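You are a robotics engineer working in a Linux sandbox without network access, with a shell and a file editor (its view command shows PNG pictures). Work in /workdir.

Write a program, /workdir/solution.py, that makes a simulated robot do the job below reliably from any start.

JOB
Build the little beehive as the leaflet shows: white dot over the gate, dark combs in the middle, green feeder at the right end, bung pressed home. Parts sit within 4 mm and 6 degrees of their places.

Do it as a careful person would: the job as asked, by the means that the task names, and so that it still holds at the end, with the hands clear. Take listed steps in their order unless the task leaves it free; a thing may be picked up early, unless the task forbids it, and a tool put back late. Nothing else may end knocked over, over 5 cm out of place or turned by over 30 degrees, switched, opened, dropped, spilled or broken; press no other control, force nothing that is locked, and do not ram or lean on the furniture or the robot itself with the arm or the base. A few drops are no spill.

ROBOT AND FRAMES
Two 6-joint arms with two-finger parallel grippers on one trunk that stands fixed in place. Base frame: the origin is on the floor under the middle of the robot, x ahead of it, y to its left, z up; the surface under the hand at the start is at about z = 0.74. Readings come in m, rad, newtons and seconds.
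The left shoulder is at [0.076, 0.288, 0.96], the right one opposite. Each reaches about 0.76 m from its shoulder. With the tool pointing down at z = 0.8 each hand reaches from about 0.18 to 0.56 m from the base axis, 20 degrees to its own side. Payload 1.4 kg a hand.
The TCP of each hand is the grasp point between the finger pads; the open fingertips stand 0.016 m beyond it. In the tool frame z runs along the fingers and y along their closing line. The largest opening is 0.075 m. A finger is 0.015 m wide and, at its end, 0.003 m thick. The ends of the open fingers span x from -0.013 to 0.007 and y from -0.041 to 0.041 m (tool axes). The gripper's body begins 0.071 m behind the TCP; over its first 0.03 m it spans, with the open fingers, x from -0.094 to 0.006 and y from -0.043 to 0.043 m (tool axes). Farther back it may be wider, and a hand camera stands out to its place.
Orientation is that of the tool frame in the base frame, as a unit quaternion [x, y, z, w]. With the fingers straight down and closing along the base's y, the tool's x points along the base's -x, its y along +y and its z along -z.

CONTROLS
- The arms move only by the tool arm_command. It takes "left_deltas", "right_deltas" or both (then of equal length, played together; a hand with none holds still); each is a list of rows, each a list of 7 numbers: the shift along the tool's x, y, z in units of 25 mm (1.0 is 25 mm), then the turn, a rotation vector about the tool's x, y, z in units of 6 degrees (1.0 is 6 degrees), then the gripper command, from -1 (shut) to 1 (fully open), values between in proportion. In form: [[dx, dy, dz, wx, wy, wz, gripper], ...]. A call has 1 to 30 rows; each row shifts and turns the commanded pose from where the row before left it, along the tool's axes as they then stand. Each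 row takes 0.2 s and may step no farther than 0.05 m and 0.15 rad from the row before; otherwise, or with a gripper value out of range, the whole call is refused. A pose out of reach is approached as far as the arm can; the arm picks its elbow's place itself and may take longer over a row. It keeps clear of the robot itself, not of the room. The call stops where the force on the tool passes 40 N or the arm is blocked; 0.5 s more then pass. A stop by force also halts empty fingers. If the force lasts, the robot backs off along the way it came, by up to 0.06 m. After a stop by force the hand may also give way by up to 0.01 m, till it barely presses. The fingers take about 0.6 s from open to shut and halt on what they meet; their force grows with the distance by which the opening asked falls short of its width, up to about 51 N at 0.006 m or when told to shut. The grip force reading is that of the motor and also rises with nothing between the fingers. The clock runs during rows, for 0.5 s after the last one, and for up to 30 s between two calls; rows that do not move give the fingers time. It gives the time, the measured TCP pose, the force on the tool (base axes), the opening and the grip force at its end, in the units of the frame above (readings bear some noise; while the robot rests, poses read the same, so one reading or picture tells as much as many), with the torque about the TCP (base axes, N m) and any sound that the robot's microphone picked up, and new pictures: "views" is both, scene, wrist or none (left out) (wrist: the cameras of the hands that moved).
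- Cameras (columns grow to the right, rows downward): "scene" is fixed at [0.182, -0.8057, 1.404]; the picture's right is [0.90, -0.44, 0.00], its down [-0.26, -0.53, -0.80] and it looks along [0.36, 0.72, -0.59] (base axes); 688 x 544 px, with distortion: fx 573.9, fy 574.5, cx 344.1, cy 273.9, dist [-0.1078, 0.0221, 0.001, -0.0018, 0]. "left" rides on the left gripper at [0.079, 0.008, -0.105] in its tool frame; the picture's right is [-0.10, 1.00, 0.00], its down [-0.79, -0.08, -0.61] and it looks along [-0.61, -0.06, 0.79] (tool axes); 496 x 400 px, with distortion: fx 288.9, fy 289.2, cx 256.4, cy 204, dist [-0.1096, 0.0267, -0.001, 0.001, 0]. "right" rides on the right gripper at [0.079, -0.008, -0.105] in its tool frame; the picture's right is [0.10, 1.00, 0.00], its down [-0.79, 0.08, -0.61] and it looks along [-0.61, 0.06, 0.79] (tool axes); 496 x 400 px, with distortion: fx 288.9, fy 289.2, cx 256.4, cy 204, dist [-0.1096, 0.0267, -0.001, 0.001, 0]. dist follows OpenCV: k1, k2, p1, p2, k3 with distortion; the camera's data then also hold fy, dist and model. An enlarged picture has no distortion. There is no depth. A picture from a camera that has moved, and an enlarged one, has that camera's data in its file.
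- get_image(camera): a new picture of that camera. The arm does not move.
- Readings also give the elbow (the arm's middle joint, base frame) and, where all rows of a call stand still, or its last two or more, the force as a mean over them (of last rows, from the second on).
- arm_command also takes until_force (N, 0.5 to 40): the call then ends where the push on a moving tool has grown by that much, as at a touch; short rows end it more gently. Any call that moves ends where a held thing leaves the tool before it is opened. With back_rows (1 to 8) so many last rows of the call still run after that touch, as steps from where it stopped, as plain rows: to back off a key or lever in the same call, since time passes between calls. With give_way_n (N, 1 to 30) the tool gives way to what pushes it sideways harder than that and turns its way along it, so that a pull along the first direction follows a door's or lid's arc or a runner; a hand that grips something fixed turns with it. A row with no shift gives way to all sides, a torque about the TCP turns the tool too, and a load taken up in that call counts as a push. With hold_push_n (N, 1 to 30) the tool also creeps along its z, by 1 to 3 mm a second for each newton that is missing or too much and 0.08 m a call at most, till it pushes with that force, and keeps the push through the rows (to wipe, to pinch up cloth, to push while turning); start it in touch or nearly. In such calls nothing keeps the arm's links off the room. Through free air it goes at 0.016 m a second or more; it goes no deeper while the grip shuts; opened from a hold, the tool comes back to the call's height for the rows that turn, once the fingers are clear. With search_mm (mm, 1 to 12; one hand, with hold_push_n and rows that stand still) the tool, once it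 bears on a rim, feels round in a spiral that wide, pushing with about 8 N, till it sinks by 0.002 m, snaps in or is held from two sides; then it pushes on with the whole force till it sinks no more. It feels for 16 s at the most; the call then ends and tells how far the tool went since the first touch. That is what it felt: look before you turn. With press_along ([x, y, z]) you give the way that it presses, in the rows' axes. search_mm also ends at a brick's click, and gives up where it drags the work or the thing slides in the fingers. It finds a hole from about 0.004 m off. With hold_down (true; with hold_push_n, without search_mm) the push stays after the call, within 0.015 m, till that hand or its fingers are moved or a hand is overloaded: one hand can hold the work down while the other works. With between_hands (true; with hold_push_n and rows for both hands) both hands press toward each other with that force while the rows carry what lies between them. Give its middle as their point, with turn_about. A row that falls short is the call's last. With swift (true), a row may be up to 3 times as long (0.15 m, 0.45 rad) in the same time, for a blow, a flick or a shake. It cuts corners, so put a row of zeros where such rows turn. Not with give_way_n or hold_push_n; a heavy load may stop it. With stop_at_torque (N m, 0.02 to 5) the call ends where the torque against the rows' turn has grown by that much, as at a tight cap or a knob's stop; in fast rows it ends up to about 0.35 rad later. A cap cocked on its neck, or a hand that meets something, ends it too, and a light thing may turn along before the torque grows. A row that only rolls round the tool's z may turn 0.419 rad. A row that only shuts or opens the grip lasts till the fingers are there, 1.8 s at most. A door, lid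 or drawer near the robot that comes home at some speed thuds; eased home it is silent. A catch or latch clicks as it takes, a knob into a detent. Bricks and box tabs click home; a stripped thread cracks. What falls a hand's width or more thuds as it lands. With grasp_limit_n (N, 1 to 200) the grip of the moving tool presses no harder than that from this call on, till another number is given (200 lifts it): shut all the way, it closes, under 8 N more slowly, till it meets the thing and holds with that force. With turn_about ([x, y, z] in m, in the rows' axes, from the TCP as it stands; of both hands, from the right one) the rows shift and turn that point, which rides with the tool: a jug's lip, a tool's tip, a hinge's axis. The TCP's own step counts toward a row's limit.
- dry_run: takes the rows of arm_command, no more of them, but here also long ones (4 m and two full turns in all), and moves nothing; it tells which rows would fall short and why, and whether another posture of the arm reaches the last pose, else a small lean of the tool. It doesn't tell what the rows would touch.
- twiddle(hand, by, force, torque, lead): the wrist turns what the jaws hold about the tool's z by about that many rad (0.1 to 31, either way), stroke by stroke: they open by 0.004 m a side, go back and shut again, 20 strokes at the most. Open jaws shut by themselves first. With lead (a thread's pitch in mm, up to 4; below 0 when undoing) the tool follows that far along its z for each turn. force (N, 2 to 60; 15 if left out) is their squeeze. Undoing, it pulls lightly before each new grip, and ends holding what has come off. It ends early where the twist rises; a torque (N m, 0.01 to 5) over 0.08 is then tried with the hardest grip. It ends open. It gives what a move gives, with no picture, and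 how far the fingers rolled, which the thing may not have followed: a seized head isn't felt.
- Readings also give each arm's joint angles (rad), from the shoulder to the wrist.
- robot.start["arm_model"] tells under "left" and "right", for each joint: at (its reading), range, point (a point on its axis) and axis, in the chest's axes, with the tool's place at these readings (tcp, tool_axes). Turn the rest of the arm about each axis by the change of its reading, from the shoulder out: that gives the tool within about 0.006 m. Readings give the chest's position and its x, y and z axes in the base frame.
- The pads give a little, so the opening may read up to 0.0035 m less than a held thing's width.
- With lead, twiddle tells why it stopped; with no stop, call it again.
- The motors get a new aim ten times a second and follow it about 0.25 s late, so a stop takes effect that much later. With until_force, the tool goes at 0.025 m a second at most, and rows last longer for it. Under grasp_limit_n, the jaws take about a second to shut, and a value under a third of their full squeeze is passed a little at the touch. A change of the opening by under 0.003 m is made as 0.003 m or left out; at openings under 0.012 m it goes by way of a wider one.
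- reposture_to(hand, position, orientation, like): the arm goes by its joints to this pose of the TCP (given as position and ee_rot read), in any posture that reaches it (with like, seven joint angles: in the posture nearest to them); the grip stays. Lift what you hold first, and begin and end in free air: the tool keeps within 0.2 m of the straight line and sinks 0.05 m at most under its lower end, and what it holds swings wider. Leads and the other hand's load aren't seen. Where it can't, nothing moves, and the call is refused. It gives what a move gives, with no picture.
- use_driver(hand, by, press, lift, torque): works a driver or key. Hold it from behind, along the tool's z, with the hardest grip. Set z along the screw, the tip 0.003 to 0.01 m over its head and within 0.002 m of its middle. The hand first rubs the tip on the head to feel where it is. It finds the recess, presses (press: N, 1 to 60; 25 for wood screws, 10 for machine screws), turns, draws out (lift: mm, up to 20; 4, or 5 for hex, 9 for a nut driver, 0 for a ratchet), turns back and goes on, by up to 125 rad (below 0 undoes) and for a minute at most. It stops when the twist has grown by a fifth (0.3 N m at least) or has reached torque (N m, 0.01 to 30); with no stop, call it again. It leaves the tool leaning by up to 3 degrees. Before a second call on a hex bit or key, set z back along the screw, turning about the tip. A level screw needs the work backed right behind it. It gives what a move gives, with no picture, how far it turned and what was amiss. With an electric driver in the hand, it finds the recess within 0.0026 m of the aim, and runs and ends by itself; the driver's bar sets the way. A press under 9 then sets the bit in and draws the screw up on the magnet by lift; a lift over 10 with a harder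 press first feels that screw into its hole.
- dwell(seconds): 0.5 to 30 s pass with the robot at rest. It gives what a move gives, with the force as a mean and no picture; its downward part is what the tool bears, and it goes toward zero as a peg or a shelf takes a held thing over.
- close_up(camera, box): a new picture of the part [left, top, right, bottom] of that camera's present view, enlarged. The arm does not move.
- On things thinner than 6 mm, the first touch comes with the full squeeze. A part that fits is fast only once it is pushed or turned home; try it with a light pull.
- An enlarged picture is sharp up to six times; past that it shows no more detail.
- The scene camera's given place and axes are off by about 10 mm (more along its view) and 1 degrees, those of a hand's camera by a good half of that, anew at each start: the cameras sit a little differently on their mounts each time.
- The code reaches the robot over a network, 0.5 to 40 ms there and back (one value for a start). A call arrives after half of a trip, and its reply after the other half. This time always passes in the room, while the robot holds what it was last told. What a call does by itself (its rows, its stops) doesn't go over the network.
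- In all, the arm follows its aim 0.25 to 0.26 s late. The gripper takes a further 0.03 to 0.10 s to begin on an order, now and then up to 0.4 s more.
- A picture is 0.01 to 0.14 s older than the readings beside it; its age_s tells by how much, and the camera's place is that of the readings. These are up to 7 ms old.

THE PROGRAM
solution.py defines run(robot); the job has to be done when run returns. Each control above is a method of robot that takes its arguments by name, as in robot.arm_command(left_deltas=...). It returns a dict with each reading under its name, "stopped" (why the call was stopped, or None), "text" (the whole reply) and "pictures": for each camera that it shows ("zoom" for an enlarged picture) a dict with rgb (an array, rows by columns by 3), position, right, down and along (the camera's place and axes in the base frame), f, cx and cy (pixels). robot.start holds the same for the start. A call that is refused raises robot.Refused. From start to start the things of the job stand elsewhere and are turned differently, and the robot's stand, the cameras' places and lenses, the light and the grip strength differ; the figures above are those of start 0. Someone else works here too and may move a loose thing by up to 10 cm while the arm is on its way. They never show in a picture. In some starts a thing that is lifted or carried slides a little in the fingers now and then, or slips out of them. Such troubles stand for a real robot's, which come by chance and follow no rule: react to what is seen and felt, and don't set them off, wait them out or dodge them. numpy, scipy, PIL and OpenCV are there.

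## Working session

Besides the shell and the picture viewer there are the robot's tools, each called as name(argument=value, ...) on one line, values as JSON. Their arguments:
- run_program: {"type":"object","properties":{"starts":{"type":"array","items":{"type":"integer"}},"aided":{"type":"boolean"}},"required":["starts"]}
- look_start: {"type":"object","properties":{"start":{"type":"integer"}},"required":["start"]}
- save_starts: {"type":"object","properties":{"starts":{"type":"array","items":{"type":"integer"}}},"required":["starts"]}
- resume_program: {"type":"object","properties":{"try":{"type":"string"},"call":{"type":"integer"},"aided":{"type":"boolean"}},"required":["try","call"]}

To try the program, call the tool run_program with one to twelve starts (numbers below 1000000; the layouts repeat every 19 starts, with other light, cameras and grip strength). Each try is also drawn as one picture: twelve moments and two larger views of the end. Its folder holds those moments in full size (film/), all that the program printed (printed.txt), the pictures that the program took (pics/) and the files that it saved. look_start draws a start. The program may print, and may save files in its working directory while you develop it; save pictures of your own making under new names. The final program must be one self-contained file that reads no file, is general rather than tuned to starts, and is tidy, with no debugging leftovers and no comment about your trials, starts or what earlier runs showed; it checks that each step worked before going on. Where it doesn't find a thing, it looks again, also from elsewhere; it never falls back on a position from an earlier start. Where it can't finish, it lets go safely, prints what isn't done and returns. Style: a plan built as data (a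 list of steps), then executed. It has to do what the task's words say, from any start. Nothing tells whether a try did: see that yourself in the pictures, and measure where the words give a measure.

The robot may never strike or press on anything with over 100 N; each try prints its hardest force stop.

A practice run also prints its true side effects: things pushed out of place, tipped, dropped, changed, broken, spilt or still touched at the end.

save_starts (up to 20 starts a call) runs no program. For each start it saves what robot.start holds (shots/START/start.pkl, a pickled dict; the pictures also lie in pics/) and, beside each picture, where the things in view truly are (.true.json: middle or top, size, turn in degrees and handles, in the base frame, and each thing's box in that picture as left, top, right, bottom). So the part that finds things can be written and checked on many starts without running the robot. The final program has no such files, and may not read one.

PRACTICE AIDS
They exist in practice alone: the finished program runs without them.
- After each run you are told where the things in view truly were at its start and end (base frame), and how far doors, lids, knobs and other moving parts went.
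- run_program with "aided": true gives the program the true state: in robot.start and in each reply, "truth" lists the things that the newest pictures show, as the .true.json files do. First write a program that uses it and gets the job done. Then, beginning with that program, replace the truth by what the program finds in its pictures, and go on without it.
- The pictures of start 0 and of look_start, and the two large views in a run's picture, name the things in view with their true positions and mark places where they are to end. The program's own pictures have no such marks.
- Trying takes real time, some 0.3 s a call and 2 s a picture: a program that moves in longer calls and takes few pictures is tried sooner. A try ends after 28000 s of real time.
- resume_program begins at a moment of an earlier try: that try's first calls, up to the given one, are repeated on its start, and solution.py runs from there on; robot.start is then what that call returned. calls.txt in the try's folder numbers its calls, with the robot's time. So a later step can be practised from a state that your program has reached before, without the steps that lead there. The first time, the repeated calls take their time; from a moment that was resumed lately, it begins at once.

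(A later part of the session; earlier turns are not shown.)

```bash
cd /workdir/dev; cat s3_see.py; cat lab.py
```

```text
from s2_shape import *  #dev

# ---------------------------------------------------------------- pictures


class Body:
    """Something with a pose (a part, a piece of the robot, a camera), riding on its parent if it has one."""

    def __init__(self, name, shape=None, local=None, parent=None):
        self.name, self.shape, self.local, self.parent = name, shape, local, parent

    @property
    def T(self):
        return self.local if self.parent is None else self.parent.T @ self.local

    @T.setter
    def T(self, T):
        self.local = T if self.parent is None else inv(self.parent.T) @ T

    def attach(self, parent):
        T = self.T
        self.parent = parent
        self.T = T

    def line(self):
        return [self] + ([] if self.parent is None else self.parent.line())

    def link(self):
        """How the pose follows from the body's share of the filter's state."""
        return np.eye(6)

    def correct(self, change, found):
        self.local = self.local @ nudge(change) if found is None else found


class View:
    """One picture, and the camera that took it."""

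    def __init__(self, picture, camera):
        self.camera = camera
        self.rgb = np.ascontiguousarray(picture["rgb"][..., :3])
        self.size = np.array(self.rgb.shape[1::-1])
        self.f = np.array([picture["f"], picture.get("fy", picture["f"])])
        self.c = np.array([picture["cx"], picture["cy"]])
        self.dist = np.array(picture.get("dist", np.zeros(5)), float)
        self.soft = cv2.GaussianBlur(self.rgb.astype(np.float32), (0, 0), 0.7)

    def project(self, P):
        """Pixels and depths of points in the room."""
        Q = apply(inv(self.camera.T), P)
        z = np.maximum(Q[..., 2], 1e-3)
        x, y = np.clip(Q[..., 0] / z, -9, 9), np.clip(Q[..., 1] / z, -9, 9)
        k1, k2, p1, p2 = self.dist[:4]
        r = x * x + y * y
        k = 1 + k1 * r + k2 * r * r
        u = x * k + 2 * p1 * x * y + p2 * (r + 2 * x * x)
        v = y * k + 2 * p2 * x * y + p1 * (r + 2 * y * y)
        return np.stack([u, v], -1) * self.f + self.c, Q[..., 2]

    def rays(self, uv):
        xy = (np.asarray(uv, float) - self.c) / self.f
        xy = cv2.undistortPoints(xy.reshape(-1, 1, 2), np.eye(3), self.dist).reshape(-1, 2)
        return unit(np.c_[xy, np.ones(len(xy))]) @ self.camera.T[:3, :3].T

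    def inside(self, uv, border=2):
        return ((uv >= border) & (uv <= self.size - 1 - border)).all(-1)


# Per material: bounds of log(red/green), log(blue/green) and the brightest channel; usual brightness.
PALETTE = {
    ANY: (-9, 9, -9, 9, 0, 255, 130), TABLE: (0.02, 0.28, -0.32, -0.06, 25, 225, 130),
    PINE: (0.0, 0.34, -0.58, -0.16, 45, 255, 200), BLUE: (-0.65, -0.22, 0.10, 0.5, 20, 255, 170),
    YELLOW: (0.0, 0.32, -1.2, -0.45, 40, 255, 180), RED: (0.7, 1.8, -0.35, 0.15, 40, 255, 100),
    GREEN: (-0.85, -0.2, -0.7, -0.15, 5, 230, 125), DARK: (0.2, 0.62, -0.55, -0.08, 5, 135, 60),
    TEAK: (0.28, 0.62, -0.52, -0.26, 30, 220, 115), WHITE: (-0.08, 0.08, -0.08, 0.08, 110, 255, 250),
    BLACK: (-0.16, 0.08, -0.1, 0.18, 0, 115, 50), WAX: (0.03, 0.45, -1.05, -0.42, 15, 255, 140),
    CORK: (0.1, 0.45, -0.7, -0.25, 30, 230, 130), BAR: (-0.85, 0.62, -0.7, -0.08, 5, 255, 130)}
BOUNDS = np.array([PALETTE[k][:6] for k in range(len(PALETTE))], np.float32)
ALBEDO = np.array([PALETTE[k][6] for k in range(len(PALETTE))], np.float32)


def tones(colour):
    c = np.log(colour + 12)
    return c[..., 0] - c[..., 1], c[..., 2] - c[..., 1], colour.max(-1)


def suits(tone, stuff):
    """How well colours suit a material, from 0 to 1."""
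    bounds, off, hue = BOUNDS[stuff], 0.0, np.maximum(0.07, 7 / (tone[2] + 12))
    for k, slack in enumerate((hue, hue, 25.0)):
        off = off + (np.maximum(np.maximum(bounds[..., 2 * k] - tone[k], tone[k] - bounds[..., 2 * k + 1]), 0) / slack) ** 2
    return np.exp(-off)


def sample(image, uv):
    """Bilinear lookup at pixels of shape (n, m, 2)."""
    uv = uv.astype(np.float32)
    return cv2.remap(image, uv[..., 0], uv[..., 1], cv2.INTER_LINEAR, borderMode=cv2.BORDER_REPLICATE)


def cast(origin, rays, bodies, own=None):
    """Distance, material, normal and body of what each ray meets first; ties go to `own`. No camera sees itself."""
    n = len(rays)
    best, stuff, normal, who = np.full(n, np.inf), np.full(n, ANY), np.tile(UP, (n, 1)), np.full(n, -1)
    for index, body in enumerate(bodies):
        shape, R = body.shape, body.T[:3, :3]
        o, d = (origin - body.T[:3, 3]) @ R, rays @ R
        with np.errstate(divide="ignore", invalid="ignore"):
            a, b = (shape.lo - 1e-4 - o) / d, (shape.hi + 1e-4 - o) / d
        near = np.nonzero(np.maximum(np.minimum(a, b).max(1), 0) < np.maximum(a, b).min(1))[0]
        if len(near) and o.any():
            t, face = shape.hit(o, d[near])
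            t = t + (0.0 if own is None or body is own else 0.003)
            first = t < best[near]
            near, face = near[first], face[first]
            best[near], stuff[near], who[near] = t[first], shape.stuff[face], index
            normal[near] = shape.planes[face, :3] @ R.T
    return best, stuff, normal, who


class Edges:
    """Points on the edges of a body that a view should show, with what lies on either side."""

    def __init__(self, view, body, bodies, pitch=6.0, most=450):
        self.view, self.body = view, body
        shape, R, eye = body.shape, body.T[:3, :3], view.camera.T[:3, 3]
        P = apply(body.T, shape.points)
        facing = np.einsum("nij,nj->ni", shape.normals, (eye - P) @ R) > 0
        smooth = (shape.normals[:, 0] * shape.normals[:, 1]).sum(1) > 0.9
        uv, z = view.project(P)
        i = np.nonzero(facing.any(1) & ~(smooth & facing.all(1)) & (z > 0.02) & view.inside(uv, 4))[0]
        step = view.project(P[i] + 1e-4 * shape.tangent[i] @ R.T)[0] - uv[i]
        pixels = np.linalg.norm(step, axis=1) * 1e4
        density = np.minimum(pixels * shape.spacing / pitch, 1.0) * (shape.to_end[i] * pixels > 1.5)
        density *= min(1.0, 2.0 * most / max(density.sum(), 1))
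        chosen = np.diff(np.floor(np.cumsum(density) + 0.5), prepend=0) > 0
        i, tangent = i[chosen], unit(step[chosen])
        normal = np.c_[tangent[:, 1], -tangent[:, 0]]
        ray = P[i] - eye
        reach = np.linalg.norm(ray, axis=1)
        aside = 4e-5 * unit(np.cross(shape.tangent[i] @ R.T, ray))
        aside *= np.sign(((view.project(P[i] + aside)[0] - uv[i]) * normal).sum(1))[:, None]
        t, stuff, face, who = (a.reshape(2, len(i), *a.shape[1:]) for a in
                               cast(eye, unit(np.vstack([ray - aside, ray + aside])), bodies, body))
        on = np.abs(t - reach) < 0.0008
        real = (stuff[0] != stuff[1]) | ((face[0] * face[1]).sum(1) < 0.9) | ~on.all(0)
        seen = on.any(0) & (t.min(0) > reach - 0.0008) & real
        self.index, self.normal, self.uv = i[seen], normal[seen], uv[i[seen]]
        self.points = shape.points[self.index]
        self.stuff, self.face, self.outward = stuff[:, seen], face[:, seen], (1.0 * on[0] - on[1])[seen]
        self.length = (shape.spacing / density[chosen])[seen]
        self.count = len(self.index)

    def match(self, span, keep=5):
        """Finds the likeliest picture edges along each point's normal."""
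        view = self.view
        s = np.arange(-span - 3, span + 4)
        line = self.uv[:, None] + s[None, :, None] * self.normal[:, None]
        along = 1.5 * np.c_[-self.normal[:, 1], self.normal[:, 0]][:, None]
        colour = (sample(view.soft, line - along) + sample(view.soft, line) + sample(view.soft, line + along)) / 3
        slope = np.linalg.norm(colour[:, 2:] - colour[:, :-2], axis=2)
        before, middle, after = slope[:, 1:-3], slope[:, 2:-2], slope[:, 3:-1]
        behind, ahead = (colour[:, :-6] + colour[:, 1:-5]) / 2, (colour[:, 6:] + colour[:, 5:-1]) / 2
        contrast = middle / (np.linalg.norm(colour[:, 3:-3], axis=2) + 40)
        score = contrast ** 2 / (contrast ** 2 + 0.05 ** 2)
        score *= (middle >= before) & (middle > after) & view.inside(line[:, 3:-3], 1)
        score *= self.likeness(behind, ahead)
        place = s[3:-3] + 0.5 * (before - after) / np.minimum(before - 2 * middle + after, -1e-6)
        order = np.argsort(-score, axis=1)[:, :keep]
        self.score = np.take_along_axis(score, order, 1)
        self.place = np.where(self.score > 0, np.take_along_axis(place, order, 1), 0.0)
        self.lit = colour[:, span:span + 7].max((1, 2)) > 45

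    def likeness(self, behind, ahead):
        """How well the colours on the two sides suit what should lie there; any background may be in deep shade."""
        sides = (tones(behind), tones(ahead))
        shade = [np.clip((40 - sides[k][2]) / 12, 0, 0.8) * (self.outward == 2 * k - 1)[:, None] for k in (0, 1)]
        own = [np.maximum(suits(sides[k], self.stuff[k][:, None]), shade[k]) for k in (0, 1)]
        result = np.ones(behind.shape[:2])
        for k in (0, 1):
            other = self.stuff[1 - k]
            rare = np.select([np.isin(other, (ANY, PINE, TABLE)), other == YELLOW], [0.0, 0.96], 0.8)[:, None]
            result *= np.where((self.stuff[k] == ANY)[:, None], 1 - rare * suits(sides[k], other[:, None]), 0.12 + 0.88 * own[k])
        light = np.log(ALBEDO[self.stuff] * (0.7 + 0.3 * np.clip(self.face[..., 2], 0, 1)))
        expected = np.where((self.stuff == ANY).any(0), 0.0, light[1] - light[0])[:, None]
        wrong = (np.abs(expected) > 0.22) & (expected * (ahead.sum(2) - behind.sum(2)) < 0) & (sum(shade) < 0.4)
        return result * np.where(wrong, 0.15, 1.0)

    def offsets(self):
        """How far each point has moved along its normal since it was matched."""
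        uv = self.view.project(apply(self.body.T, self.points))[0]
        return ((uv - self.uv) * self.normal).sum(1)

    def pull(self, sigma):
        """Miss of each point in pixels and its weight, blending the candidates within sigma."""
        miss = self.place - self.offsets()[:, None]
        w = self.score * np.exp(-0.5 * (miss / sigma) ** 2)
        total = w.sum(1)
        return (w * miss).sum(1) / (total + 1e-9), total / (total + 0.15)

    def gradient(self):
        """Pixels along the normal per metre that each point moves in the room, and the points."""
        P = apply(self.body.T, self.points)
        uv = self.view.project(P[:, None] + 1e-5 * np.vstack([np.zeros(3), np.eye(3)]))[0]
        return ((uv[:, 1:] - uv[:, :1]) * self.normal[:, None]).sum(2) * 1e5, P


def spread(mm, deg):
    """Covariance of a pose in its own axes, from standard deviations."""
    return np.diag(np.r_[np.broadcast_to(mm, 3) / 1000, np.radians(np.broadcast_to(deg, 3))] ** 2)


class Fit:
    """Moves free bodies till the edges of the shown ones lie on the edges in the pictures."""

    def __init__(self, views, shown, bodies, free, cov):
        self.views, self.shown, self.bodies, self.free = views, shown, bodies, free
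        self.start = [body.local.copy() for body in free]
        self.root = np.linalg.cholesky(cov + 1e-12 * np.eye(len(cov)))
        self.u, self.H, self.edges = np.zeros(len(cov)), np.eye(len(cov)), []

    def place(self, u):
        """Sets the free bodies to a deviation from their start, counted in standard deviations."""
        self.u = u
        for body, start, d in zip(self.free, self.start, (self.root @ u).reshape(-1, 6)):
            body.local = start @ nudge(d)

    def collect(self, share, least, most):
        """Matches edges anew, searching that share of the doubt about each body's place in each picture."""
        self.edges = []
        for view in self.views:
            for body in self.shown:
                edges = Edges(view, body, self.bodies)
                if edges.count >= 3:
                    edges.A, edges.scale = self.slopes(edges)
                    doubt = np.percentile(np.linalg.norm(edges.A, axis=1), 75)
                    edges.span = int(max(least, 0.001 * np.median(edges.scale), share * min(2.6 * doubt, most)))
                    edges.match(edges.span)
                    self.edges.append(edges)

    def slopes(self, edges):
        """Pixels along each normal per standard deviation of the free bodies, and per metre."""
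        g, P = edges.gradient()
        J = np.zeros((edges.count, 6 * len(self.free)))
        riding, looking = edges.body.line(), edges.view.camera.line()
        for k, body in enumerate(self.free):
            sign = (body in riding) - (body in looking)
            if sign:
                T = body.T
                J[:, 6 * k:6 * k + 6] = sign * np.c_[g @ T[:3, :3], np.cross(P - T[:3, 3], g) @ T[:3, :3]]
        return J @ self.root, np.linalg.norm(g, axis=1)

    def vote(self, rng):
        """Tries many places within the doubt and goes to the one that explains the most edges."""
        A, place, score = (np.vstack([getattr(e, name) for e in self.edges]) for name in ("A", "place", "score"))
        span = np.concatenate([np.full(e.count, e.span) for e in self.edges])
        weight = np.concatenate([np.where(e.stuff[0] != e.stuff[1], 1.0, 0.5) for e in self.edges])
        pick = rng.permutation(len(A))[:500]
        A, place, score, span, weight = A[pick], place[pick], score[pick], span[pick], weight[pick]
        _, size, ways = np.linalg.svd(A, full_matrices=False)
        ways, size = ways[size > 8][:14], size[size > 8][:14]
        if not len(ways):
            return
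        A = A @ ways.T

        def rate(U, sigma):
            miss = (place - (U @ A.T)[..., None]).astype(np.float32)
            w = score * np.exp(-0.5 * (miss / sigma[:, None]) ** 2)
            return w.max(2) @ weight - 0.7 * (U * U).sum(1), miss, w

        U = rng.normal(size=(900, len(ways))) * np.linspace(0, 1.4, 900)[:, None]
        U *= np.minimum(1.0, 0.4 * np.linalg.norm(span) / size)
        U = U[np.argsort(-rate(U, np.maximum(2.0, 0.15 * span))[0])[:30]]
        for share in (0.25, 0.2, 0.15, 0.12, 0.09, 0.07, 0.05, 0.03):
            sigma = np.maximum(1.5, share * span)
            _, miss, w = rate(U, sigma)
            total = w.sum(2)
            miss, w = (w * miss).sum(2) / (total + 1e-9), total / (total + 0.15) * weight / sigma ** 2
            H = (A.T * w[:, None]) @ A + np.eye(len(ways))
            U = U + np.linalg.solve(H, ((w * miss) @ A - U)[..., None])[..., 0]
        self.place(U[rate(U, np.full(len(A), 1.5))[0].argmax()] @ ways)

    def step(self, share):
        """One Gauss-Newton step; candidates count within that share of the searched span.

        Blur and rounded edges let each body look a little swollen or shrunk, which is fitted too.
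        """
        H, b = np.eye(len(self.u)), -self.u
        for edges in self.edges:
            sigma = max(1.0, share * edges.span)
            miss, w = edges.pull(sigma)
            w = w * np.minimum(1.0, edges.length / 0.012) / (0.7 * sigma ** 2 + (0.0004 * edges.scale) ** 2)
            swell = edges.outward * np.hypot(0.12, 0.00015 * edges.scale)
            shared, total = edges.A.T @ (w * swell), 1 + w @ swell ** 2
            H = H + edges.A.T @ (edges.A * w[:, None]) - np.outer(shared, shared) / total
            b = b + edges.A.T @ (w * miss) - shared * (w * swell @ miss) / total
        self.H = H
        self.place(self.u + np.linalg.solve(H, b))

    def run(self, span):
        self.collect(1.0, 5, span)
        if self.edges:
            self.vote(np.random.default_rng(0))
            for share, least, shares in ((0.25, 5, (0.4, 0.3, 0.2, 0.15)), (0.0, 4, (0.3, 0.2, 0.2, 0.2))):
                self.collect(share, least, span)
                for each in shares:
                    self.step(each)
        return self

    def undo(self):
        self.place(0 * self.u)

    def quality(self, body=None, creases=False):
        """The share of the expected outline that was found, and how many points were expected.

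        Then the same share for just those edges that tell of the direction in which it is least.
        """
        found, expected = np.zeros((2, 3, 3))
        for edges in self.edges:
            if body in (None, edges.body):
                near = np.abs(edges.place - edges.offsets()[:, None]) < 1.2 + 0.0005 * edges.scale[:, None]
                across = unit(edges.gradient()[0]) * (((edges.stuff[0] != edges.stuff[1]) | creases) & edges.lit)[:, None]
                found += across.T * np.minimum(1.0, 2 * (edges.score * near).max(1)) @ across
                expected += across.T @ across
        least = np.linalg.eigvals(np.linalg.solve(expected + 4 * np.eye(3), found + 4 * np.eye(3))).real.min()
        return np.trace(found) / max(np.trace(expected), 1.0), round(np.trace(expected)), least


class Belief:
    """A Kalman filter over all that is only roughly known: parts, cameras and the errors of the arms."""

    def __init__(self):
        self.P, self.slots = np.zeros((0, 0)), {}

    def reset(self, body, cov):
        if body not in self.slots:
            self.slots[body] = slice(len(self.P), len(self.P) + len(cov))
            self.P = np.pad(self.P, (0, len(cov)))
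        self.fade(body, np.zeros(len(cov)), cov)

    def fade(self, body, keep, cov):
        """Keeps a share of each of a body's errors and adds new doubt."""
        s = self.slots[body]
        self.P[s] *= np.reshape(keep, (-1, 1))
        self.P[:, s] *= keep
        self.P[s, s] += cov

    def links(self, bodies):
        """How the poses of these bodies follow from the filter's state."""
        G = np.zeros((6 * len(bodies), len(self.P)))
        for k, body in enumerate(bodies):
            G[6 * k:6 * k + 6, self.slots[body]] = body.link()
        return G

    def fit(self, views, shown, bodies, span=56):
        involved = [b for body in shown + [view.camera for view in views] for b in body.line()]
        free = [body for body in self.slots if body in involved]
        G = self.links(free)
        return Fit(views, shown, bodies, free, G @ self.P @ G.T).run(span)

    def absorb(self, fit):
        found = [body.local for body in fit.free]
        fit_u = fit.u
        fit.undo()
        K = np.linalg.solve(fit.root, self.links(fit.free) @ self.P).T
        change = K @ fit_u
        self.P = self.P - K @ (np.eye(len(fit_u)) - np.linalg.inv(fit.H)) @ K.T
        self.P = (self.P + self.P.T) / 2
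        for body, s in self.slots.items():
            body.correct(change[s], found[fit.free.index(body)] if body in fit.free else None)
        fit.u = fit_u

    def sway(self, camera, T):
        """How a pose that rides on a camera follows from the filter's state."""
        return np.hstack([adjoint(inv(T) @ body.T) for body in camera.line()]) @ self.links(camera.line())

    def lean(self, J, miss, cov):
        """Goes part of the way to explain a miss, but is no surer for it."""
        change = self.P @ J.T @ np.linalg.solve(J @ self.P @ J.T + cov, miss)
        for body, s in self.slots.items():
            body.correct(change[s], None)
# development harness
from s8_job import *
from dv import overlay, wire
import pickle, time, traceback
np.set_printoptions(precision=1,suppress=True,linewidth=200)
MM=np.array([1e3,1e3,1e3,57.3,57.3,57.3])
NM={'hive floor':'floor','hive box':'box','crown board':'crown board','hive roof':'roof','cork bung':'bung','entrance gate':'gate','gate block':'gate block','frame rack':'rack','foundation frame':'foundation','comb frame':'comb','frame feeder':'feeder','leaflet':'leaflet'}
def fm(T): return f'({T[0,3]*1000:.0f},{T[1,3]*1000:.0f},{T[2,3]*1000:.0f},{math.degrees(yaw_of(T)):.0f})'
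def show(part,r):
    if r is None: return 'NONE'
    k=part.kind; o=''
    def gr(h,g): return f"{h[0]}{math.degrees(math.acos(-k.G[g][2,2])):.0f}{'s' if k.slide[g] else ''}{np.round(k.G[g][:2,3]*1e3).astype(int)}"
    for m in r:
        if m[0]=='take': o+=gr(m[1],m[2])+(f'~{math.degrees(m[3]):.0f}' if m[3] else '')
        if m[0]=='put': o+='>'+fm(m[1])
        if m[0]=='pass': o+='='+fm(m[1])+gr(m[2],m[3])
    return o
class Tap:
    """records all calls"""
    def __init__(s,robot): s.r=robot; s.start=robot.start; s.Refused=robot.Refused; s.log=[]; s.n=0; s.truth={}; s.time=0; s.spent=0
    def __getattr__(s,name):
        def f(**k):
            t=time.time(); r=getattr(s.r,name)(**k); s.n+=1; s.time=r.get('time_s',s.time); s.spent+=time.time()-t
            s.log.append((name,k,{a:b for a,b in r.items() if a!='pictures'}))
            odd={a:b for a,b in r.items() if not a.startswith(('left','right','chest','time','truth','text','pictures','taken')) and 'times;' not in a and not a.startswith('stop') and b}
            if odd: s.say('REPLY',odd)
            if r.get('truth'): s.truth=r['truth']
            return r
        return f
class Lab(Builder):
    short=False
    def __init__(s,robot):
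        s.f=open('log.txt','w'); s.n=0; s.t0=time.time(); s.tap=Tap(robot); s.tap.say=s.say; super().__init__(s.tap,leaflet_steps())
    def say(s,*a): print(f'[{s.tap.n} {s.tap.time:.0f}s {time.time()-s.t0:.0f}]',*a,file=s.f,flush=True)
    def note(s,tag,*w):
        if tag=='fit':
            F,views,rated,bad=w
            s.snaps=getattr(s,'snaps',[])+[(s.n+k,v.camera.T,v.camera.name,v.f,v.c,v.dist,[(p.name,p.T) for p in s.parts+s.robot_bodies()]) for k,v in enumerate(views)]
            for v in views: cv2.imwrite(f'r{s.n:03d}.jpg',v.rgb[...,::-1],[1,95]); cv2.imwrite(f'o{s.n:03d}.jpg',overlay(v,F.edges)[...,::-1]); s.n+=1
            moved=[f'{b.name[:4]}{twist(st,b.local)*MM}' for b,st in zip(F.free,F.start) if gap(st,b.local)[0]>.002 or gap(st,b.local)[1]>.025]
            s.say(f'  o{s.n-len(views)}',' '.join(f'{p.name[:3]}:{q:.1f}/{n}/{l:.1f}' for p,(q,n,l) in rated.items() if n>=10 and (l<.45 or isinstance(p.parent,Arm))),*moved,'BAD' if bad else '',*[p.name for p in bad])
        elif tag=='calibrated':
            s.say('FOUND',s.report(s.tap.start.get('truth',[])),'scene',twist(camera_pose(s.tap.start['pictures']['scene']),s.scene.T)*MM)
            if s.short: raise SystemError
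        elif tag in('candidate','tried'): s.say(tag,w[0].name,fm(w[0].T),*[f'{x:.2f}' for x in w[1:]])
        elif tag=='route': s.say('ROUTE',w[0].name,fm(w[0].T),show(*w),f'{s.planner.last:.1f}')
        elif len(w)>2 and isinstance(w[-1],Part):
            s.say(tag,*[x*MM if np.shape(x)==(6,) else x for x in w[:-2]],'| err',s.err(*w[-2:]))
        else: s.say(tag,*[x*MM if isinstance(x,np.ndarray) and x.shape==(6,) else x for x in w])
    def true(s,p):
        c=apply(p.T,p.shape.centre); T=[t for t in s.tap.truth if NM.get(t['name'])==p.name]
        return min(T,key=lambda t:np.linalg.norm(t['centre']-c)) if T else None
    def err(s,p,o):
        a,b=s.true(p),s.true(o)
        if not a or not b: return ''
        d=(apply(p.T,p.shape.centre)-apply(o.T,o.shape.centre))-(np.array(a['centre'])-b['centre'])
        return f"{d@o.T[:3,:3]*1e3} t{a['tilt']}"
    def keep(s):
        d={k:v for k,v in s.__dict__.items() if k not in('f','tap','robot','t0','last','n')}; d['snaps']=[]
        for a in s.arms.values(): a.robot=a.on_reply=None
        pickle.dump(d,open(f'state{s.tap.n}.pkl','wb'))
        for a in s.arms.values(): a.robot,a.on_reply=s.tap,s.on_reply
    @classmethod
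    def restore(cls,robot,path):
        s=cls.__new__(cls); s.__dict__.update(pickle.load(open(path,'rb'))); s.f=open('log.txt','w'); s.n=0; s.t0=time.time(); s.robot=s.tap=Tap(robot); s.tap.say=s.say; s.tap.n=int(path.split('state')[-1][:-4])
        for a in s.arms.values(): a.robot,a.on_reply=s.tap,s.on_reply
        for a in s.arms.values(): a.servo.restart(a.q)
        s.kinds=make_kinds(); s.planner.shunned={}; s.planner.daring=False
        for h,a in s.arms.items():
            a.shape=palm_shape(); a.camera.shape=a.camera.shape or camera_shape(pose((.0795,SIDE[h]*.008,-.1046),a.camera.local[:3,:3]),a.camera.local)
        for p in s.parts+s.lost:
            p.kind=s.kinds[p.name]; p.shape=p.kind.shape
            for k,v in Part(p.name,p.kind,p.T).__dict__.items(): p.__dict__.setdefault(k,v)
        for old,new in zip(s.steps[::-1],leaflet_steps()[::-1]):
            old.__dict__.update({k:v for k,v in new.__dict__.items() if k not in('part','rounds','failures','accepted','tries','aim_off') or k not in old.__dict__})
        return s
    def from_truth(s):
        for arm in s.arms.values(): s.park(arm)
        v=View(s.picture('scene'),s.scene); T=list(s.tap.truth); have={t['name'] for t in T}; T+=[t for t in s.tap.start['truth'] if t['name'] not in have]
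        s.say([t['name'] for t in T])
        for t in sorted(T,key=lambda t:t['name'] not in('frame rack','gate block')):
            if t['name'] in NM:
                n=NM[t['name']]; s.add(n,flat(*t['centre'][:2],t['foot_top_z'][0],math.radians(t['yaw'])),FLAT,s.part('rack') if n in('comb','foundation','feeder') else s.part('gate block') if n=='gate' else None)
        if not any(p.name=='leaflet' for p in s.parts):
            c=Colours(v,s.robot_bodies()).candidates(s.kinds['leaflet'].shape,pose((0,0,.74)),1,np.array([.85,.05]),(.25,.4)); s.add('leaflet',c[0][1],FLAT*400)
        s.say([p.name for p in s.parts]); s.fit([v]); s.planner.map_table()
    def report(s,truth):
        o=''
        for p in s.parts:
            T=[t for t in truth if NM.get(t['name'])==p.name]
            if T and p.name!='leaflet':
                c=apply(p.T,p.shape.centre); t=min(T,key=lambda t:np.linalg.norm(t['centre']-c))
                o+=f" {p.name[:3]} {np.linalg.norm(c-t['centre'])*1e3:.0f},{math.degrees(wrap(yaw_of(p.T)-math.radians(t['yaw']),2*math.pi/p.kind.turns)):.0f}"+(f'[{p.sureness:.0f}]' if p.sureness<1e9 else '')
        return o+' LOST '*bool(s.lost)+' '.join(p.name for p in s.lost)
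    def save(s):
        s.say('robot calls took',round(s.tap.spent)); pickle.dump((s.tap.start,[(n,k,{a:b for a,b in r.items() if a!='pictures'}) for n,k,r in s.tap.log]),open('log.pkl','wb')); pickle.dump(s.snaps,open('snaps.pkl','wb'))
def go(robot,state=None,cls=None):
    cls=cls or Lab
    c=cls.restore(robot,state) if state else cls(robot)
    try:
        c.build(); c.finish(); c.say('END',[s.name for s in c.steps if not c.done(s)])
    except Exception: c.say(traceback.format_exc())
    finally: c.save()
```

```bash
cd /workdir/dev; cat s2_shape.py; cat s5_find.py; cat lg.sh st.py sr.py t40.py
```

```text
from s1_kin import *  #dev
from scipy.spatial import ConvexHull

# ---------------------------------------------------------------- solid models (mm)

TABLE_Z = 0.74
RACK_SLOTS = 41 * (np.arange(6) - 2.5)
ANY, TABLE, PINE, BLUE, YELLOW, RED, GREEN, DARK, TEAK, WHITE, BLACK, WAX, CORK, BAR = range(14)


def block(x, y, z, stuff):
    return np.array([[i, j, k] for i in x for j in y for k in z], float), stuff


def prism(axis, span, outline, stuff):
    """A convex outline in the other two axes, drawn out along the given one."""
    return np.array([np.insert(np.array(p, float), axis, s) for s in span for p in outline]), stuff


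def circle(radius, n=24):
    a = 2 * math.pi * np.arange(n + 1) / n
    return radius * np.c_[np.cos(a), np.sin(a)]


def mirrored(solids, axis):
    flip = np.where(np.arange(3) == axis, -1.0, 1.0)
    return solids + [(v * flip, stuff) for v, stuff in solids]


class Shape:
    """A union of convex solids: can be hit by rays, and knows points along its edges.

    A solid is its corners with one material, or with one for the faces across each axis.
    """

    def __init__(self, solids, spacing=0.0015):
        self.verts = np.vstack([v for v, _ in solids]) / 1000
        planes, owner, edges, first = [], [], [], 0
        for index, (v, _) in enumerate(solids):
            v = v / 1000
            faces = ConvexHull(v).equations
            faces = faces[np.unique(np.round(faces, 5) + 0.0, axis=0, return_index=True)[1]]
            on = np.abs(v @ faces[:, :3].T + faces[:, 3]) < 1e-7
            for i, j in zip(*np.nonzero(np.triu(on.astype(int) @ on.T.astype(int), 1) >= 2)):
                a, b = np.nonzero(on[i] & on[j])[0][:2]
                edges.append((first + i, first + j, len(owner) + a, len(owner) + b))
            planes.append(faces)
            owner += [index] * len(faces)
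            first += len(v)
        self.planes, self.owner = np.vstack(planes), np.array(owner)
        self.starts = np.nonzero(np.diff(self.owner, prepend=-1))[0]
        self.stuff = np.array([np.broadcast_to(stuff, 3) for _, stuff in solids])[self.owner, np.abs(self.planes[:, :3]).argmax(1)]
        self.lo, self.hi = self.verts.min(0), self.verts.max(0)
        self.centre, self.radius = (self.lo + self.hi) / 2, np.linalg.norm(self.hi - self.lo) / 2
        self.corners = block(*zip(self.lo, self.hi), ANY)[0]
        self.edges = np.array(edges)
        start = self.verts[self.edges[:, 0]]
        along = self.verts[self.edges[:, 1]] - start
        count = np.maximum(1, (np.linalg.norm(along, axis=1) / spacing).astype(int))
        edge = np.repeat(np.arange(len(edges)), count)
        part = np.concatenate([(np.arange(n) + 0.5) / n for n in count])
        points = start[edge] + part[:, None] * along[edge]
        normals = self.planes[self.edges[edge, 2:], :3]
        keep = self.depth(points + 5e-5 * normals.sum(1)) > 0
        self.edge, self.part, self.points = edge[keep], part[keep], points[keep]
        self.normals, self.tangent = normals[keep], unit(along)[self.edge]
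        turn = np.abs(unit(along) @ unit(along).T)
        joined = np.linalg.norm(self.verts[self.edges[:, :2]][:, None, :, None] - self.verts[self.edges[:, :2]][:, None], axis=-1) < 1e-6
        curved = (joined.any((2, 3)) & (turn > 0.93) & (turn < 0.995)).any(1)
        self.to_end = (np.minimum(part, 1 - part) * np.linalg.norm(along, axis=1)[edge] + curved[edge])[keep]
        self.spacing = spacing

    def depth(self, P):
        """Roughly the distance of points from the shape; negative inside."""
        d = P @ self.planes[:, :3].T + self.planes[:, 3]
        return np.maximum.reduceat(d, self.starts, axis=1).min(1)

    def hit(self, origin, rays):
        """Distance along each ray and the index of the face that it meets first."""
        a = (self.planes[:, :3] @ origin + self.planes[:, 3]).astype(np.float32)
        b = (rays @ self.planes[:, :3].T).astype(np.float32)
        t = -a / np.where(np.abs(b) < 1e-9, 1e-9, b)
        entering = np.where(b <= -1e-9, t, -9.0)
        enter = np.maximum.reduceat(entering, self.starts, axis=1)
        leave = np.minimum.reduceat(np.where(b > -1e-9, t, 9.0), self.starts, axis=1)
        enter[(enter > leave) | (enter < 0)] = np.inf
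        solid = enter.argmin(1)
        face = np.where(self.owner == solid[:, None], entering, -99.0).argmax(1)
        return enter[np.arange(len(rays)), solid], face


def floor_shape():
    side = prism(1, (-33, 67), [(119.4, 16), (130.2, 16), (130.2, 28), (122.4, 28), (119.4, 23)], PINE)
    back = prism(0, (-90, 90), [(91.3, 16), (102, 16), (102, 28), (94.3, 28), (91.3, 23)], PINE)
    post = [block((36.2, 43.6), (-78.5, -57.5), (16, 36), PINE)]
    for s in (-1, 1):
        cheek = [(4.7, 16), (10.5, 16), (10.5, 36), (6.2, 36), (4.7, 34)]
        post.append(prism(0, (24.2, 36.2), [(-68 + s * y, z) for y, z in cheek], PINE))
    return Shape([block((-131, 131), (-103, 103), (0, 16), PINE), back] + mirrored([side] + post, 0))


def box_shape():
    walls = [block((-104, 104), (67, 73), (0, 110), BLUE), block((-104, 104), (-73, -67), (10, 110), BLUE)]
    walls += mirrored([block((104, 118), (-73, 73), (0, 110), BLUE), block((24.5, 104), (-73, -67), (0, 10), BLUE)], 0)
    teeth = [prism(1, (59, 67), [(x - 7.4, 97), (x + 7.4, 97), (x + 7.4, 107), (x + 4.5, 110), (x - 4.5, 110),
                                 (x - 7.4, 107)], PINE) for x in range(-68, 69, 34)]
    teeth += mirrored([prism(1, (59, 67), [(94.6, 97), (104, 97), (104, 110), (97.5, 110), (94.6, 107)], PINE)], 0)
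    ledges = [block((-104, 104), (59, 67), (0, 97), PINE), block((-104, 104), (-67, -59), (10, 97), PINE)]
    dot = prism(1, (-73.3, -72), circle(20.3)[:-1] + [0, 65.4], WHITE)
    return Shape(walls + ledges + mirrored(teeth, 1) + [dot])


def frame_shape(wood, half):
    bars = [block((-9, 9), (-66, 66), (85, 97), wood), block((-7, 7), (-48, 48), (0, 6), wood)]
    return Shape(bars + mirrored([block((-7, 7), (48, 55), (0, 85), wood)], 1)
                 + [block((-half, half), (-48, 48), (6, 85), (WAX, wood, wood))])


def any_frame_shape():
    return Shape([block((-9, 9), (-66, 66), (85, 97), BAR), block((-7, 7), (-55, 55), (0, 85), ANY)])


def feeder_shape():
    trough = prism(2, (1.5, 70.5), circle(3.5, 16)[:5] + (7.5, 51.5), GREEN)[0]
    trough = np.vstack([trough * (i, j, 1) for i in (-1, 1) for j in (-1, 1)])
    return Shape([block((-9, 9), (-66, 66), (85, 97), GREEN), (trough, GREEN)]
                 + mirrored([block((-6.8, 6.8), (48, 55), (70.5, 85), GREEN)], 1))


def crown_shape():
    outer, inner = circle(26.2), circle(18)
    collar = [prism(2, (8, 24), [outer[k], outer[k + 1], inner[k + 1], inner[k]], PINE) for k in range(24)]
    return Shape([block((-118, 118), (-73, 73), (0, 8), PINE), prism(2, (7, 8.1), inner[:-1], ANY)] + collar)


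def roof_shape():
    return Shape([block((-130.3, 130.3), (-85.3, 85.3), (0.2, 64.8), YELLOW), block((-48.7, 48.7), (-10.2, 10.2), (64, 89.7), DARK)])


def bung_shape():
    return Shape([prism(2, (0, 14), circle(16)[:-1], CORK), prism(2, (14, 30), circle(19)[:-1], DARK)], 0.001)


def gate_shape():
    return Shape([block((-35, 35), (-4, 4), (10, 38), RED)] + mirrored([block((12, 35), (-4, 4), (0, 10), RED)], 0), 0.001)


def holder_shape():
    return Shape([block((-40, 40), (-22, 22), (0, 6), TEAK)] + mirrored([block((-40, 40), (5.5, 22), (6, 16), TEAK)], 1))


def rack_shape():
    rail = [block((-125, 125), (58.5, 70), (70, 94), TEAK)]
    rail += [block((max(x - 10, -125), min(x + 10, 125)), (58.5, 70), (94, 98), TEAK) for x in range(-123, 124, 41)]
    return Shape(mirrored([block((125, 133), (-70, 70), (0, 96), TEAK)], 0) + mirrored(rail, 1))


def finger_shape(sign):
    cuts = [(16, -5.2, 6.9, 0, 2.8), (-12.3, -25.9, 8.3, 0, 6.6), (-49.7, -64.5, 8.9, 3.7, 21.6), (-66, -80, 9, 4.5, 23)]
    rings = [block((x0, x1), (sign * y0, sign * y1), (z,), BLACK)[0] for z, x0, x1, y0, y1 in cuts]
    shape = Shape([(np.vstack(rings[k:k + 2]), BLACK) for k in range(3)], 0.001)
    shape.to_end[shape.points[:, 2] < -0.056] = 0.0  # the roots of the two fingers differ, so their edges are not sought
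    return shape


def palm_shape():
    """The gripper's body and motor."""
    motor = prism(2, (-200, -90), circle(31, 8)[:-1] + [-44, 0], BLACK)
    return Shape([block((-94, 6), (-43, 43), (-92, -64), BLACK), block((-100, -72), (-22, 22), (-118, -92), BLACK), motor], 0.012)


def camera_shape(mount, lens):
    """A hand camera's housing and stalk in the axes of its lens, from both poses on the hand."""
    cube = apply(mount, block((-12.5, 12.5), (-12.5, 12.5), (-27, -1), BLACK)[0] / 1000) * 1000
    ends = [block((x,), (y - 6, y + 6), (z - 6, z + 6), BLACK)[0] for x, y, z in ((-16, 0, -120), cube.mean(0))]
    return Shape([(apply(inv(lens), P / 1000) * 1000, BLACK) for P in (np.vstack(ends), cube)], 0.012)


def link_shape(length, half, nose):
    return Shape([block((-half - nose, half), (-half, half), (-half, 1000 * length + half), ANY)], 0.04)


def leaflet_shape():
    board = prism(0, (-210, 210), [(-96.5, 0), (-93, 0), (55, 263), (52, 265)], WHITE)
    return Shape([board, block((-210, 210), (-90, 96.5), (0, 2), ANY)], 0.003)
from s4_arm import *  #dev

# ---------------------------------------------------------------- searching pictures by colour

# Lit and shaded looks of each material beside the table: log(red/green), log(blue/green), log(green), and their spreads.
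LOOKS = np.array([
    (TABLE, 0, 0, -0.03, 0.05, 0.06, 0.25), (TABLE, -0.03, 0.02, -0.5, 0.06, 0.07, 0.25),
    (PINE, -0.03, -0.07, 0.46, 0.06, 0.07, 0.14), (PINE, 0.04, -0.2, 0, 0.06, 0.07, 0.3),
    (CORK, 0.08, -0.22, -0.2, 0.08, 0.08, 0.4), (BLUE, -0.6, 0.5, -0.05, 0.13, 0.13, 0.6),
    (YELLOW, -0.06, -0.43, 0.5, 0.07, 0.1, 0.2), (YELLOW, 0.03, -0.65, 0.05, 0.08, 0.12, 0.35),
    (RED, 1.05, 0.05, -1, 0.25, 0.15, 0.5), (GREEN, -0.79, -0.25, 0.29, 0.15, 0.12, 0.3),
    (GREEN, -0.6, -0.3, -0.7, 0.2, 0.15, 0.7), (DARK, 0.22, -0.03, -0.66, 0.08, 0.08, 0.25),
    (DARK, 0.26, -0.18, -1.5, 0.15, 0.15, 0.45), (TEAK, 0.28, -0.2, -0.3, 0.09, 0.07, 0.35),
    (WHITE, -0.14, 0.19, 0.5, 0.07, 0.08, 0.28), (WAX, 0.12, -0.56, -0.6, 0.1, 0.15, 0.55),
    (ANY, -0.32, 0.19, -0.2, 0.06, 0.05, 0.5)])
MIDDLE, REACH = np.array([0.64, 0.05]), np.array([0.4, 0.66])  # the area in which things may stand


def pixels(lo, hi, step):
    return np.stack(np.meshgrid(np.arange(lo[0], hi[0], step), np.arange(lo[1], hi[1], step)), -1)


def on_table(eye, rays):
    return eye + rays * ((TABLE_Z - eye[2]) / np.minimum(rays[:, 2:], -0.02))


class Colours:
    """Which material each pixel of a view shows, and where the known things leave that unexplained."""
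    STEP = 2

    def __init__(self, view, clutter):
        self.view, self.stance, self.eye = view, view.camera.T, view.camera.T[:3, 3]
        uv = pixels((0, 0), view.size, self.STEP)
        self.size, self.uv = uv.shape[:2], uv.reshape(-1, 2)
        rays, colour = view.rays(self.uv), view.soft[::self.STEP, ::self.STEP].reshape(-1, 3)
        hidden = cast(self.eye, rays, clutter)[0].reshape(self.size).astype(np.float32)
        self.hidden = cv2.erode(hidden, np.ones((5, 5))).ravel()
        xy = on_table(self.eye, rays)[:, :2]
        bare = (np.abs(xy - MIDDLE) < REACH - 0.1).all(1) & np.isinf(self.hidden) & (suits(tones(colour), TABLE) > 0.6)
        c = np.log(colour + 12) - np.log((np.median(colour[bare], 0) if bare.sum() > 300 else [138, 120, 97]) + np.array(12))
        c = np.c_[c[:, 0] - c[:, 1], c[:, 2] - c[:, 1], c[:, 1]]
        like = np.zeros((BAR + 1, len(c)), np.float32)
        for stuff, *look in LOOKS:
            like[int(stuff)] = np.maximum(like[int(stuff)], np.exp(-0.5 * (((c - look[:3]) / look[3:]) ** 2).sum(1)))
        self.like = like / (like.max(0) + 0.02)
        self.like[BAR] = self.like[[PINE, GREEN, DARK]].max(0)
        self.like[ANY] = 0.4
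        top = cv2.erode((self.like[TABLE] > 0.8).reshape(self.size).astype(np.uint8), np.ones((4, 4))).ravel() > 0
        top &= (np.abs(xy - MIDDLE) < REACH + 0.08).all(1)
        self.table = np.r_[xy[top], MIDDLE + 0.05 * np.eye(3, 2)]
        self.rim = ConvexHull(self.table).equations

    def explain(self, known):
        """Counts what the known bodies cover as explained, but for where their colours are wrong."""
        self.eye = self.view.camera.T[:3, 3]
        t, stuff, _, _ = cast(self.eye, self.view.rays(self.uv), known)
        self.near = np.minimum(t + 0.01, self.hidden)
        self.gain = self.like - np.maximum(self.like[stuff, np.arange(len(t))], 0.4)
        self.gain[ANY], self.gain[TABLE] = 0.0, 0.6 * np.where(np.isinf(t), self.gain[TABLE], 0.0)

    def lookup(self, P):
        """The pixels of points (..., 3), and whether they are in sight."""
        uv, z = self.view.project(P)
        cell = np.clip(np.rint(uv / self.STEP).astype(int), 0, np.array(self.size[::-1]) - 1)
        index = cell[..., 1] * self.size[1] + cell[..., 0]
        return index, self.view.inside(uv, 0) & (z > 0.02) & (np.linalg.norm(P - self.eye, axis=-1) < self.near[index])

    def rate(self, P, stuff):
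        """For points (..., n, 3): how much better their materials suit the picture than what is known."""
        index, seen = self.lookup(P)
        return self.gain[stuff, index] * seen

    def template(self, group, T):
        """Points that the view would show of a body with its riders at a pose, and of the table round them.

        Gives the points, their materials and the area that each stands for.
        """
        group[0].T = T
        corners = np.vstack([apply(body.T, body.shape.corners) for body in group])
        axes = np.linalg.svd([corners.mean(0) - self.eye])[2]
        Q = (corners - self.eye) @ axes.T
        lo, hi = (Q[:, 1:] / Q[:, :1]).min(0), (Q[:, 1:] / Q[:, :1]).max(0)
        step = math.sqrt(np.prod(hi - lo)) / 22
        grid = pixels(lo - 3 * step, hi + 3 * step, step)
        rays = unit(np.insert(grid.reshape(-1, 2), 0, 1.0, axis=1) @ axes) * np.sign(Q[0, 0])
        t, stuff, _, who = cast(self.eye, rays, group)
        near = cv2.dilate((who >= 0).reshape(grid.shape[:2]).astype(np.uint8), np.ones((5, 5))).ravel() > 0
        P = np.where((who >= 0)[:, None], self.eye + np.minimum(t, 9)[:, None] * rays, on_table(self.eye, rays))
        return P[near], np.where(who >= 0, stuff, TABLE)[near], (step * Q[:, 0].mean()) ** 2

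    def score(self, group):
        """The mean gain over what is in sight of a body and its riders, and the share that is in sight."""
        P, stuff, _ = self.template(group, group[0].T)
        seen = self.lookup(P[stuff > TABLE])[1]
        return self.rate(P, stuff).sum() / max(seen.sum(), 1), seen.sum() / max(len(seen), 1)

    def candidates(self, group, rest, turns, centre, reach, count=3):
        """The likeliest poses, with their gains, of a body that stands as `rest` does within reach of a point."""
        step = max(0.008, group[0].shape.radius / 9)
        grid = np.pad(pixels(centre - reach, centre + reach, step).reshape(-1, 2), ((0, 0), (0, 1)))
        uv, z = self.view.project(grid + TABLE_Z * UP)
        beyond = (grid[:, :2] @ self.rim[:, :2].T + self.rim[:, 2]).max(1)
        grid = grid[self.view.inside(uv, 0) & (z > 0.05) & (beyond < 5 * step)]
        if not len(grid):
            return []

        def gains(at, yaw, shifts, most):
            P, stuff, area = self.template(group, flat(*at, yaw) @ rest)
            few = np.random.default_rng(0).permutation(len(P))[:most]
            return area * len(P) * self.rate(P[few] + shifts[:, None], stuff[few]).mean(1)

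        yaws = np.arange(0, 2 * math.pi / turns - 0.01, math.radians(20))
        rough, tiles = np.zeros((len(yaws), len(grid))), (grid - grid.min(0)) // (0.28, 0.45, 1) @ (1, 10, 0)
        for tile in tiles == np.unique(tiles)[:, None]:
            middle = grid[tile].mean(0)
            rough[:, tile] = [gains(middle, yaw, grid[tile] - middle, 170) for yaw in yaws]
        found, near = [], np.pad(pixels((-2, -2), (2.1, 2.1), 0.5).reshape(-1, 2), ((0, 0), (0, 1))) * step
        for _ in range(count):
            k, peak = np.unravel_index(rough.argmax(), rough.shape)
            if rough[k, peak] <= 0:
                break
            rough[:, np.linalg.norm(grid - grid[peak], axis=1) < 4 * step] = 0
            turned = yaws[k] + np.radians([-16, -8, 0, 8, 16])
            fine = np.array([gains(grid[peak], yaw, near, 600) for yaw in turned])
            k, best = np.unravel_index(fine.argmax(), fine.shape)
            found.append((fine.max(), flat(*(grid[peak] + near[best]), turned[k]) @ rest))
        return sorted(found, key=lambda option: -option[0])
#!/bin/bash
# usage: lg.sh run [from] [to]  -- short log
f=$(ls -d /workdir/runs/$1* | head -1)/log.txt
awk -v a=${2:-0} -v b=${3:-99999} '{n=substr($1,2)+0; if(n>=a && n<=b) print}' $f | grep -v "^\[[0-9 s]*\]   o" | grep -v "candidate\|tried\|sides\|best of\|^ \[\|] frames\| down \| pressed \| gap \|REPLY .'stop" | cut -c1-150
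# per part: calls, aims, dips, mishaps
import sys,glob,re
for d in sorted(sum([glob.glob('/workdir/runs/'+a+'*') for a in sys.argv[1:]],[])):
    rows=[]; o=''
    for l in open(d+'/log.txt',errors='ignore'):
        m=re.match(r'\[(\d+) (\d+)s \d+\] (\S+) ?(.*)',l)
        if not m:
            if 'Error' in l: o+=' '+l.strip()
            continue
        n,t,tag,rest=m.groups()
        if tag=='ROUTE': rows.append([rest[:4],int(n),0,0,'',re.sub(r'\[[^]]*\]|\([^)]*\)| [\d.]+$','',rest.split(') ',1)[1]).strip()])
        elif rows and tag=='aimed': rows[-1][2]+=1
        elif rows and tag=='dipped': rows[-1][3]+=1
        elif rows and tag=='MISHAP': rows[-1][4]+=' !'+rest[:60]
        elif tag=='END': o+=f' END {n} calls {t}s '+rest
    print(d.split('/')[-1],o); print('   ','; '.join(f'{r[1]} {r[0]} {r[5]} a{r[2]}d{r[3]}{r[4]}' for r in rows))
# sheet of overlays, brightened: run "[n,..]" cols w [raw]
import sys,cv2,glob,numpy as np
sys.path.insert(0,'/workdir/dev')
from sheet import sheet
run=sys.argv[1]; idx=eval(sys.argv[2]); cols=int(sys.argv[3]); w=int(sys.argv[4]); k='r' if len(sys.argv)>5 else 'o'
run=glob.glob(f'/workdir/runs/{run}*')[0]
g=lambda im:(255*(im/255.)**0.55).astype('uint8')
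sheet([(i,g(cv2.imread(f'{run}/{k}{i:03d}.jpg'))[...,::-1]) for i in idx if glob.glob(f'{run}/o{i:03d}.jpg')],'/tmp/s.png',cols,w)
from lab import *
import glob
run=glob.glob(f'/workdir/runs/{sys.argv[1]}*')[0] if (sys:=__import__('sys')) else 0
a,b=int(sys.argv[2]),int(sys.argv[3]); names=sys.argv[4].split(',')
st,log=pickle.load(open(run+'/log.pkl','rb'))
off=int(sys.argv[5]) if len(sys.argv)>5 else 0
for i,(n,k,r) in enumerate(log,1+off):
    if a<=i<=b:
        h='left' if 'left_deltas' in k else 'right'
        s=f"{i} {n[:7]} {len(k.get(h+'_deltas',[]))}"
        if n=='arm_command': s+=f" {h[0]} {np.array(r[h+'_position'])*1e3} F{np.array(r[h+'_wrist_force'])} gap {r[h+'_finger_gap']*1e3:.1f} {r['stopped'] or ''}"
        for t in r.get('truth') or []:
            if NM.get(t['name']) in names and (t['name'] not in('comb frame','foundation frame') or t['centre'][2]>.8 or len(sys.argv)>6): s+=f" | {NM[t['name']]} {np.array(t['centre'])*1e3} y{t['yaw']} t{t['tilt']}"
        print(s)
```

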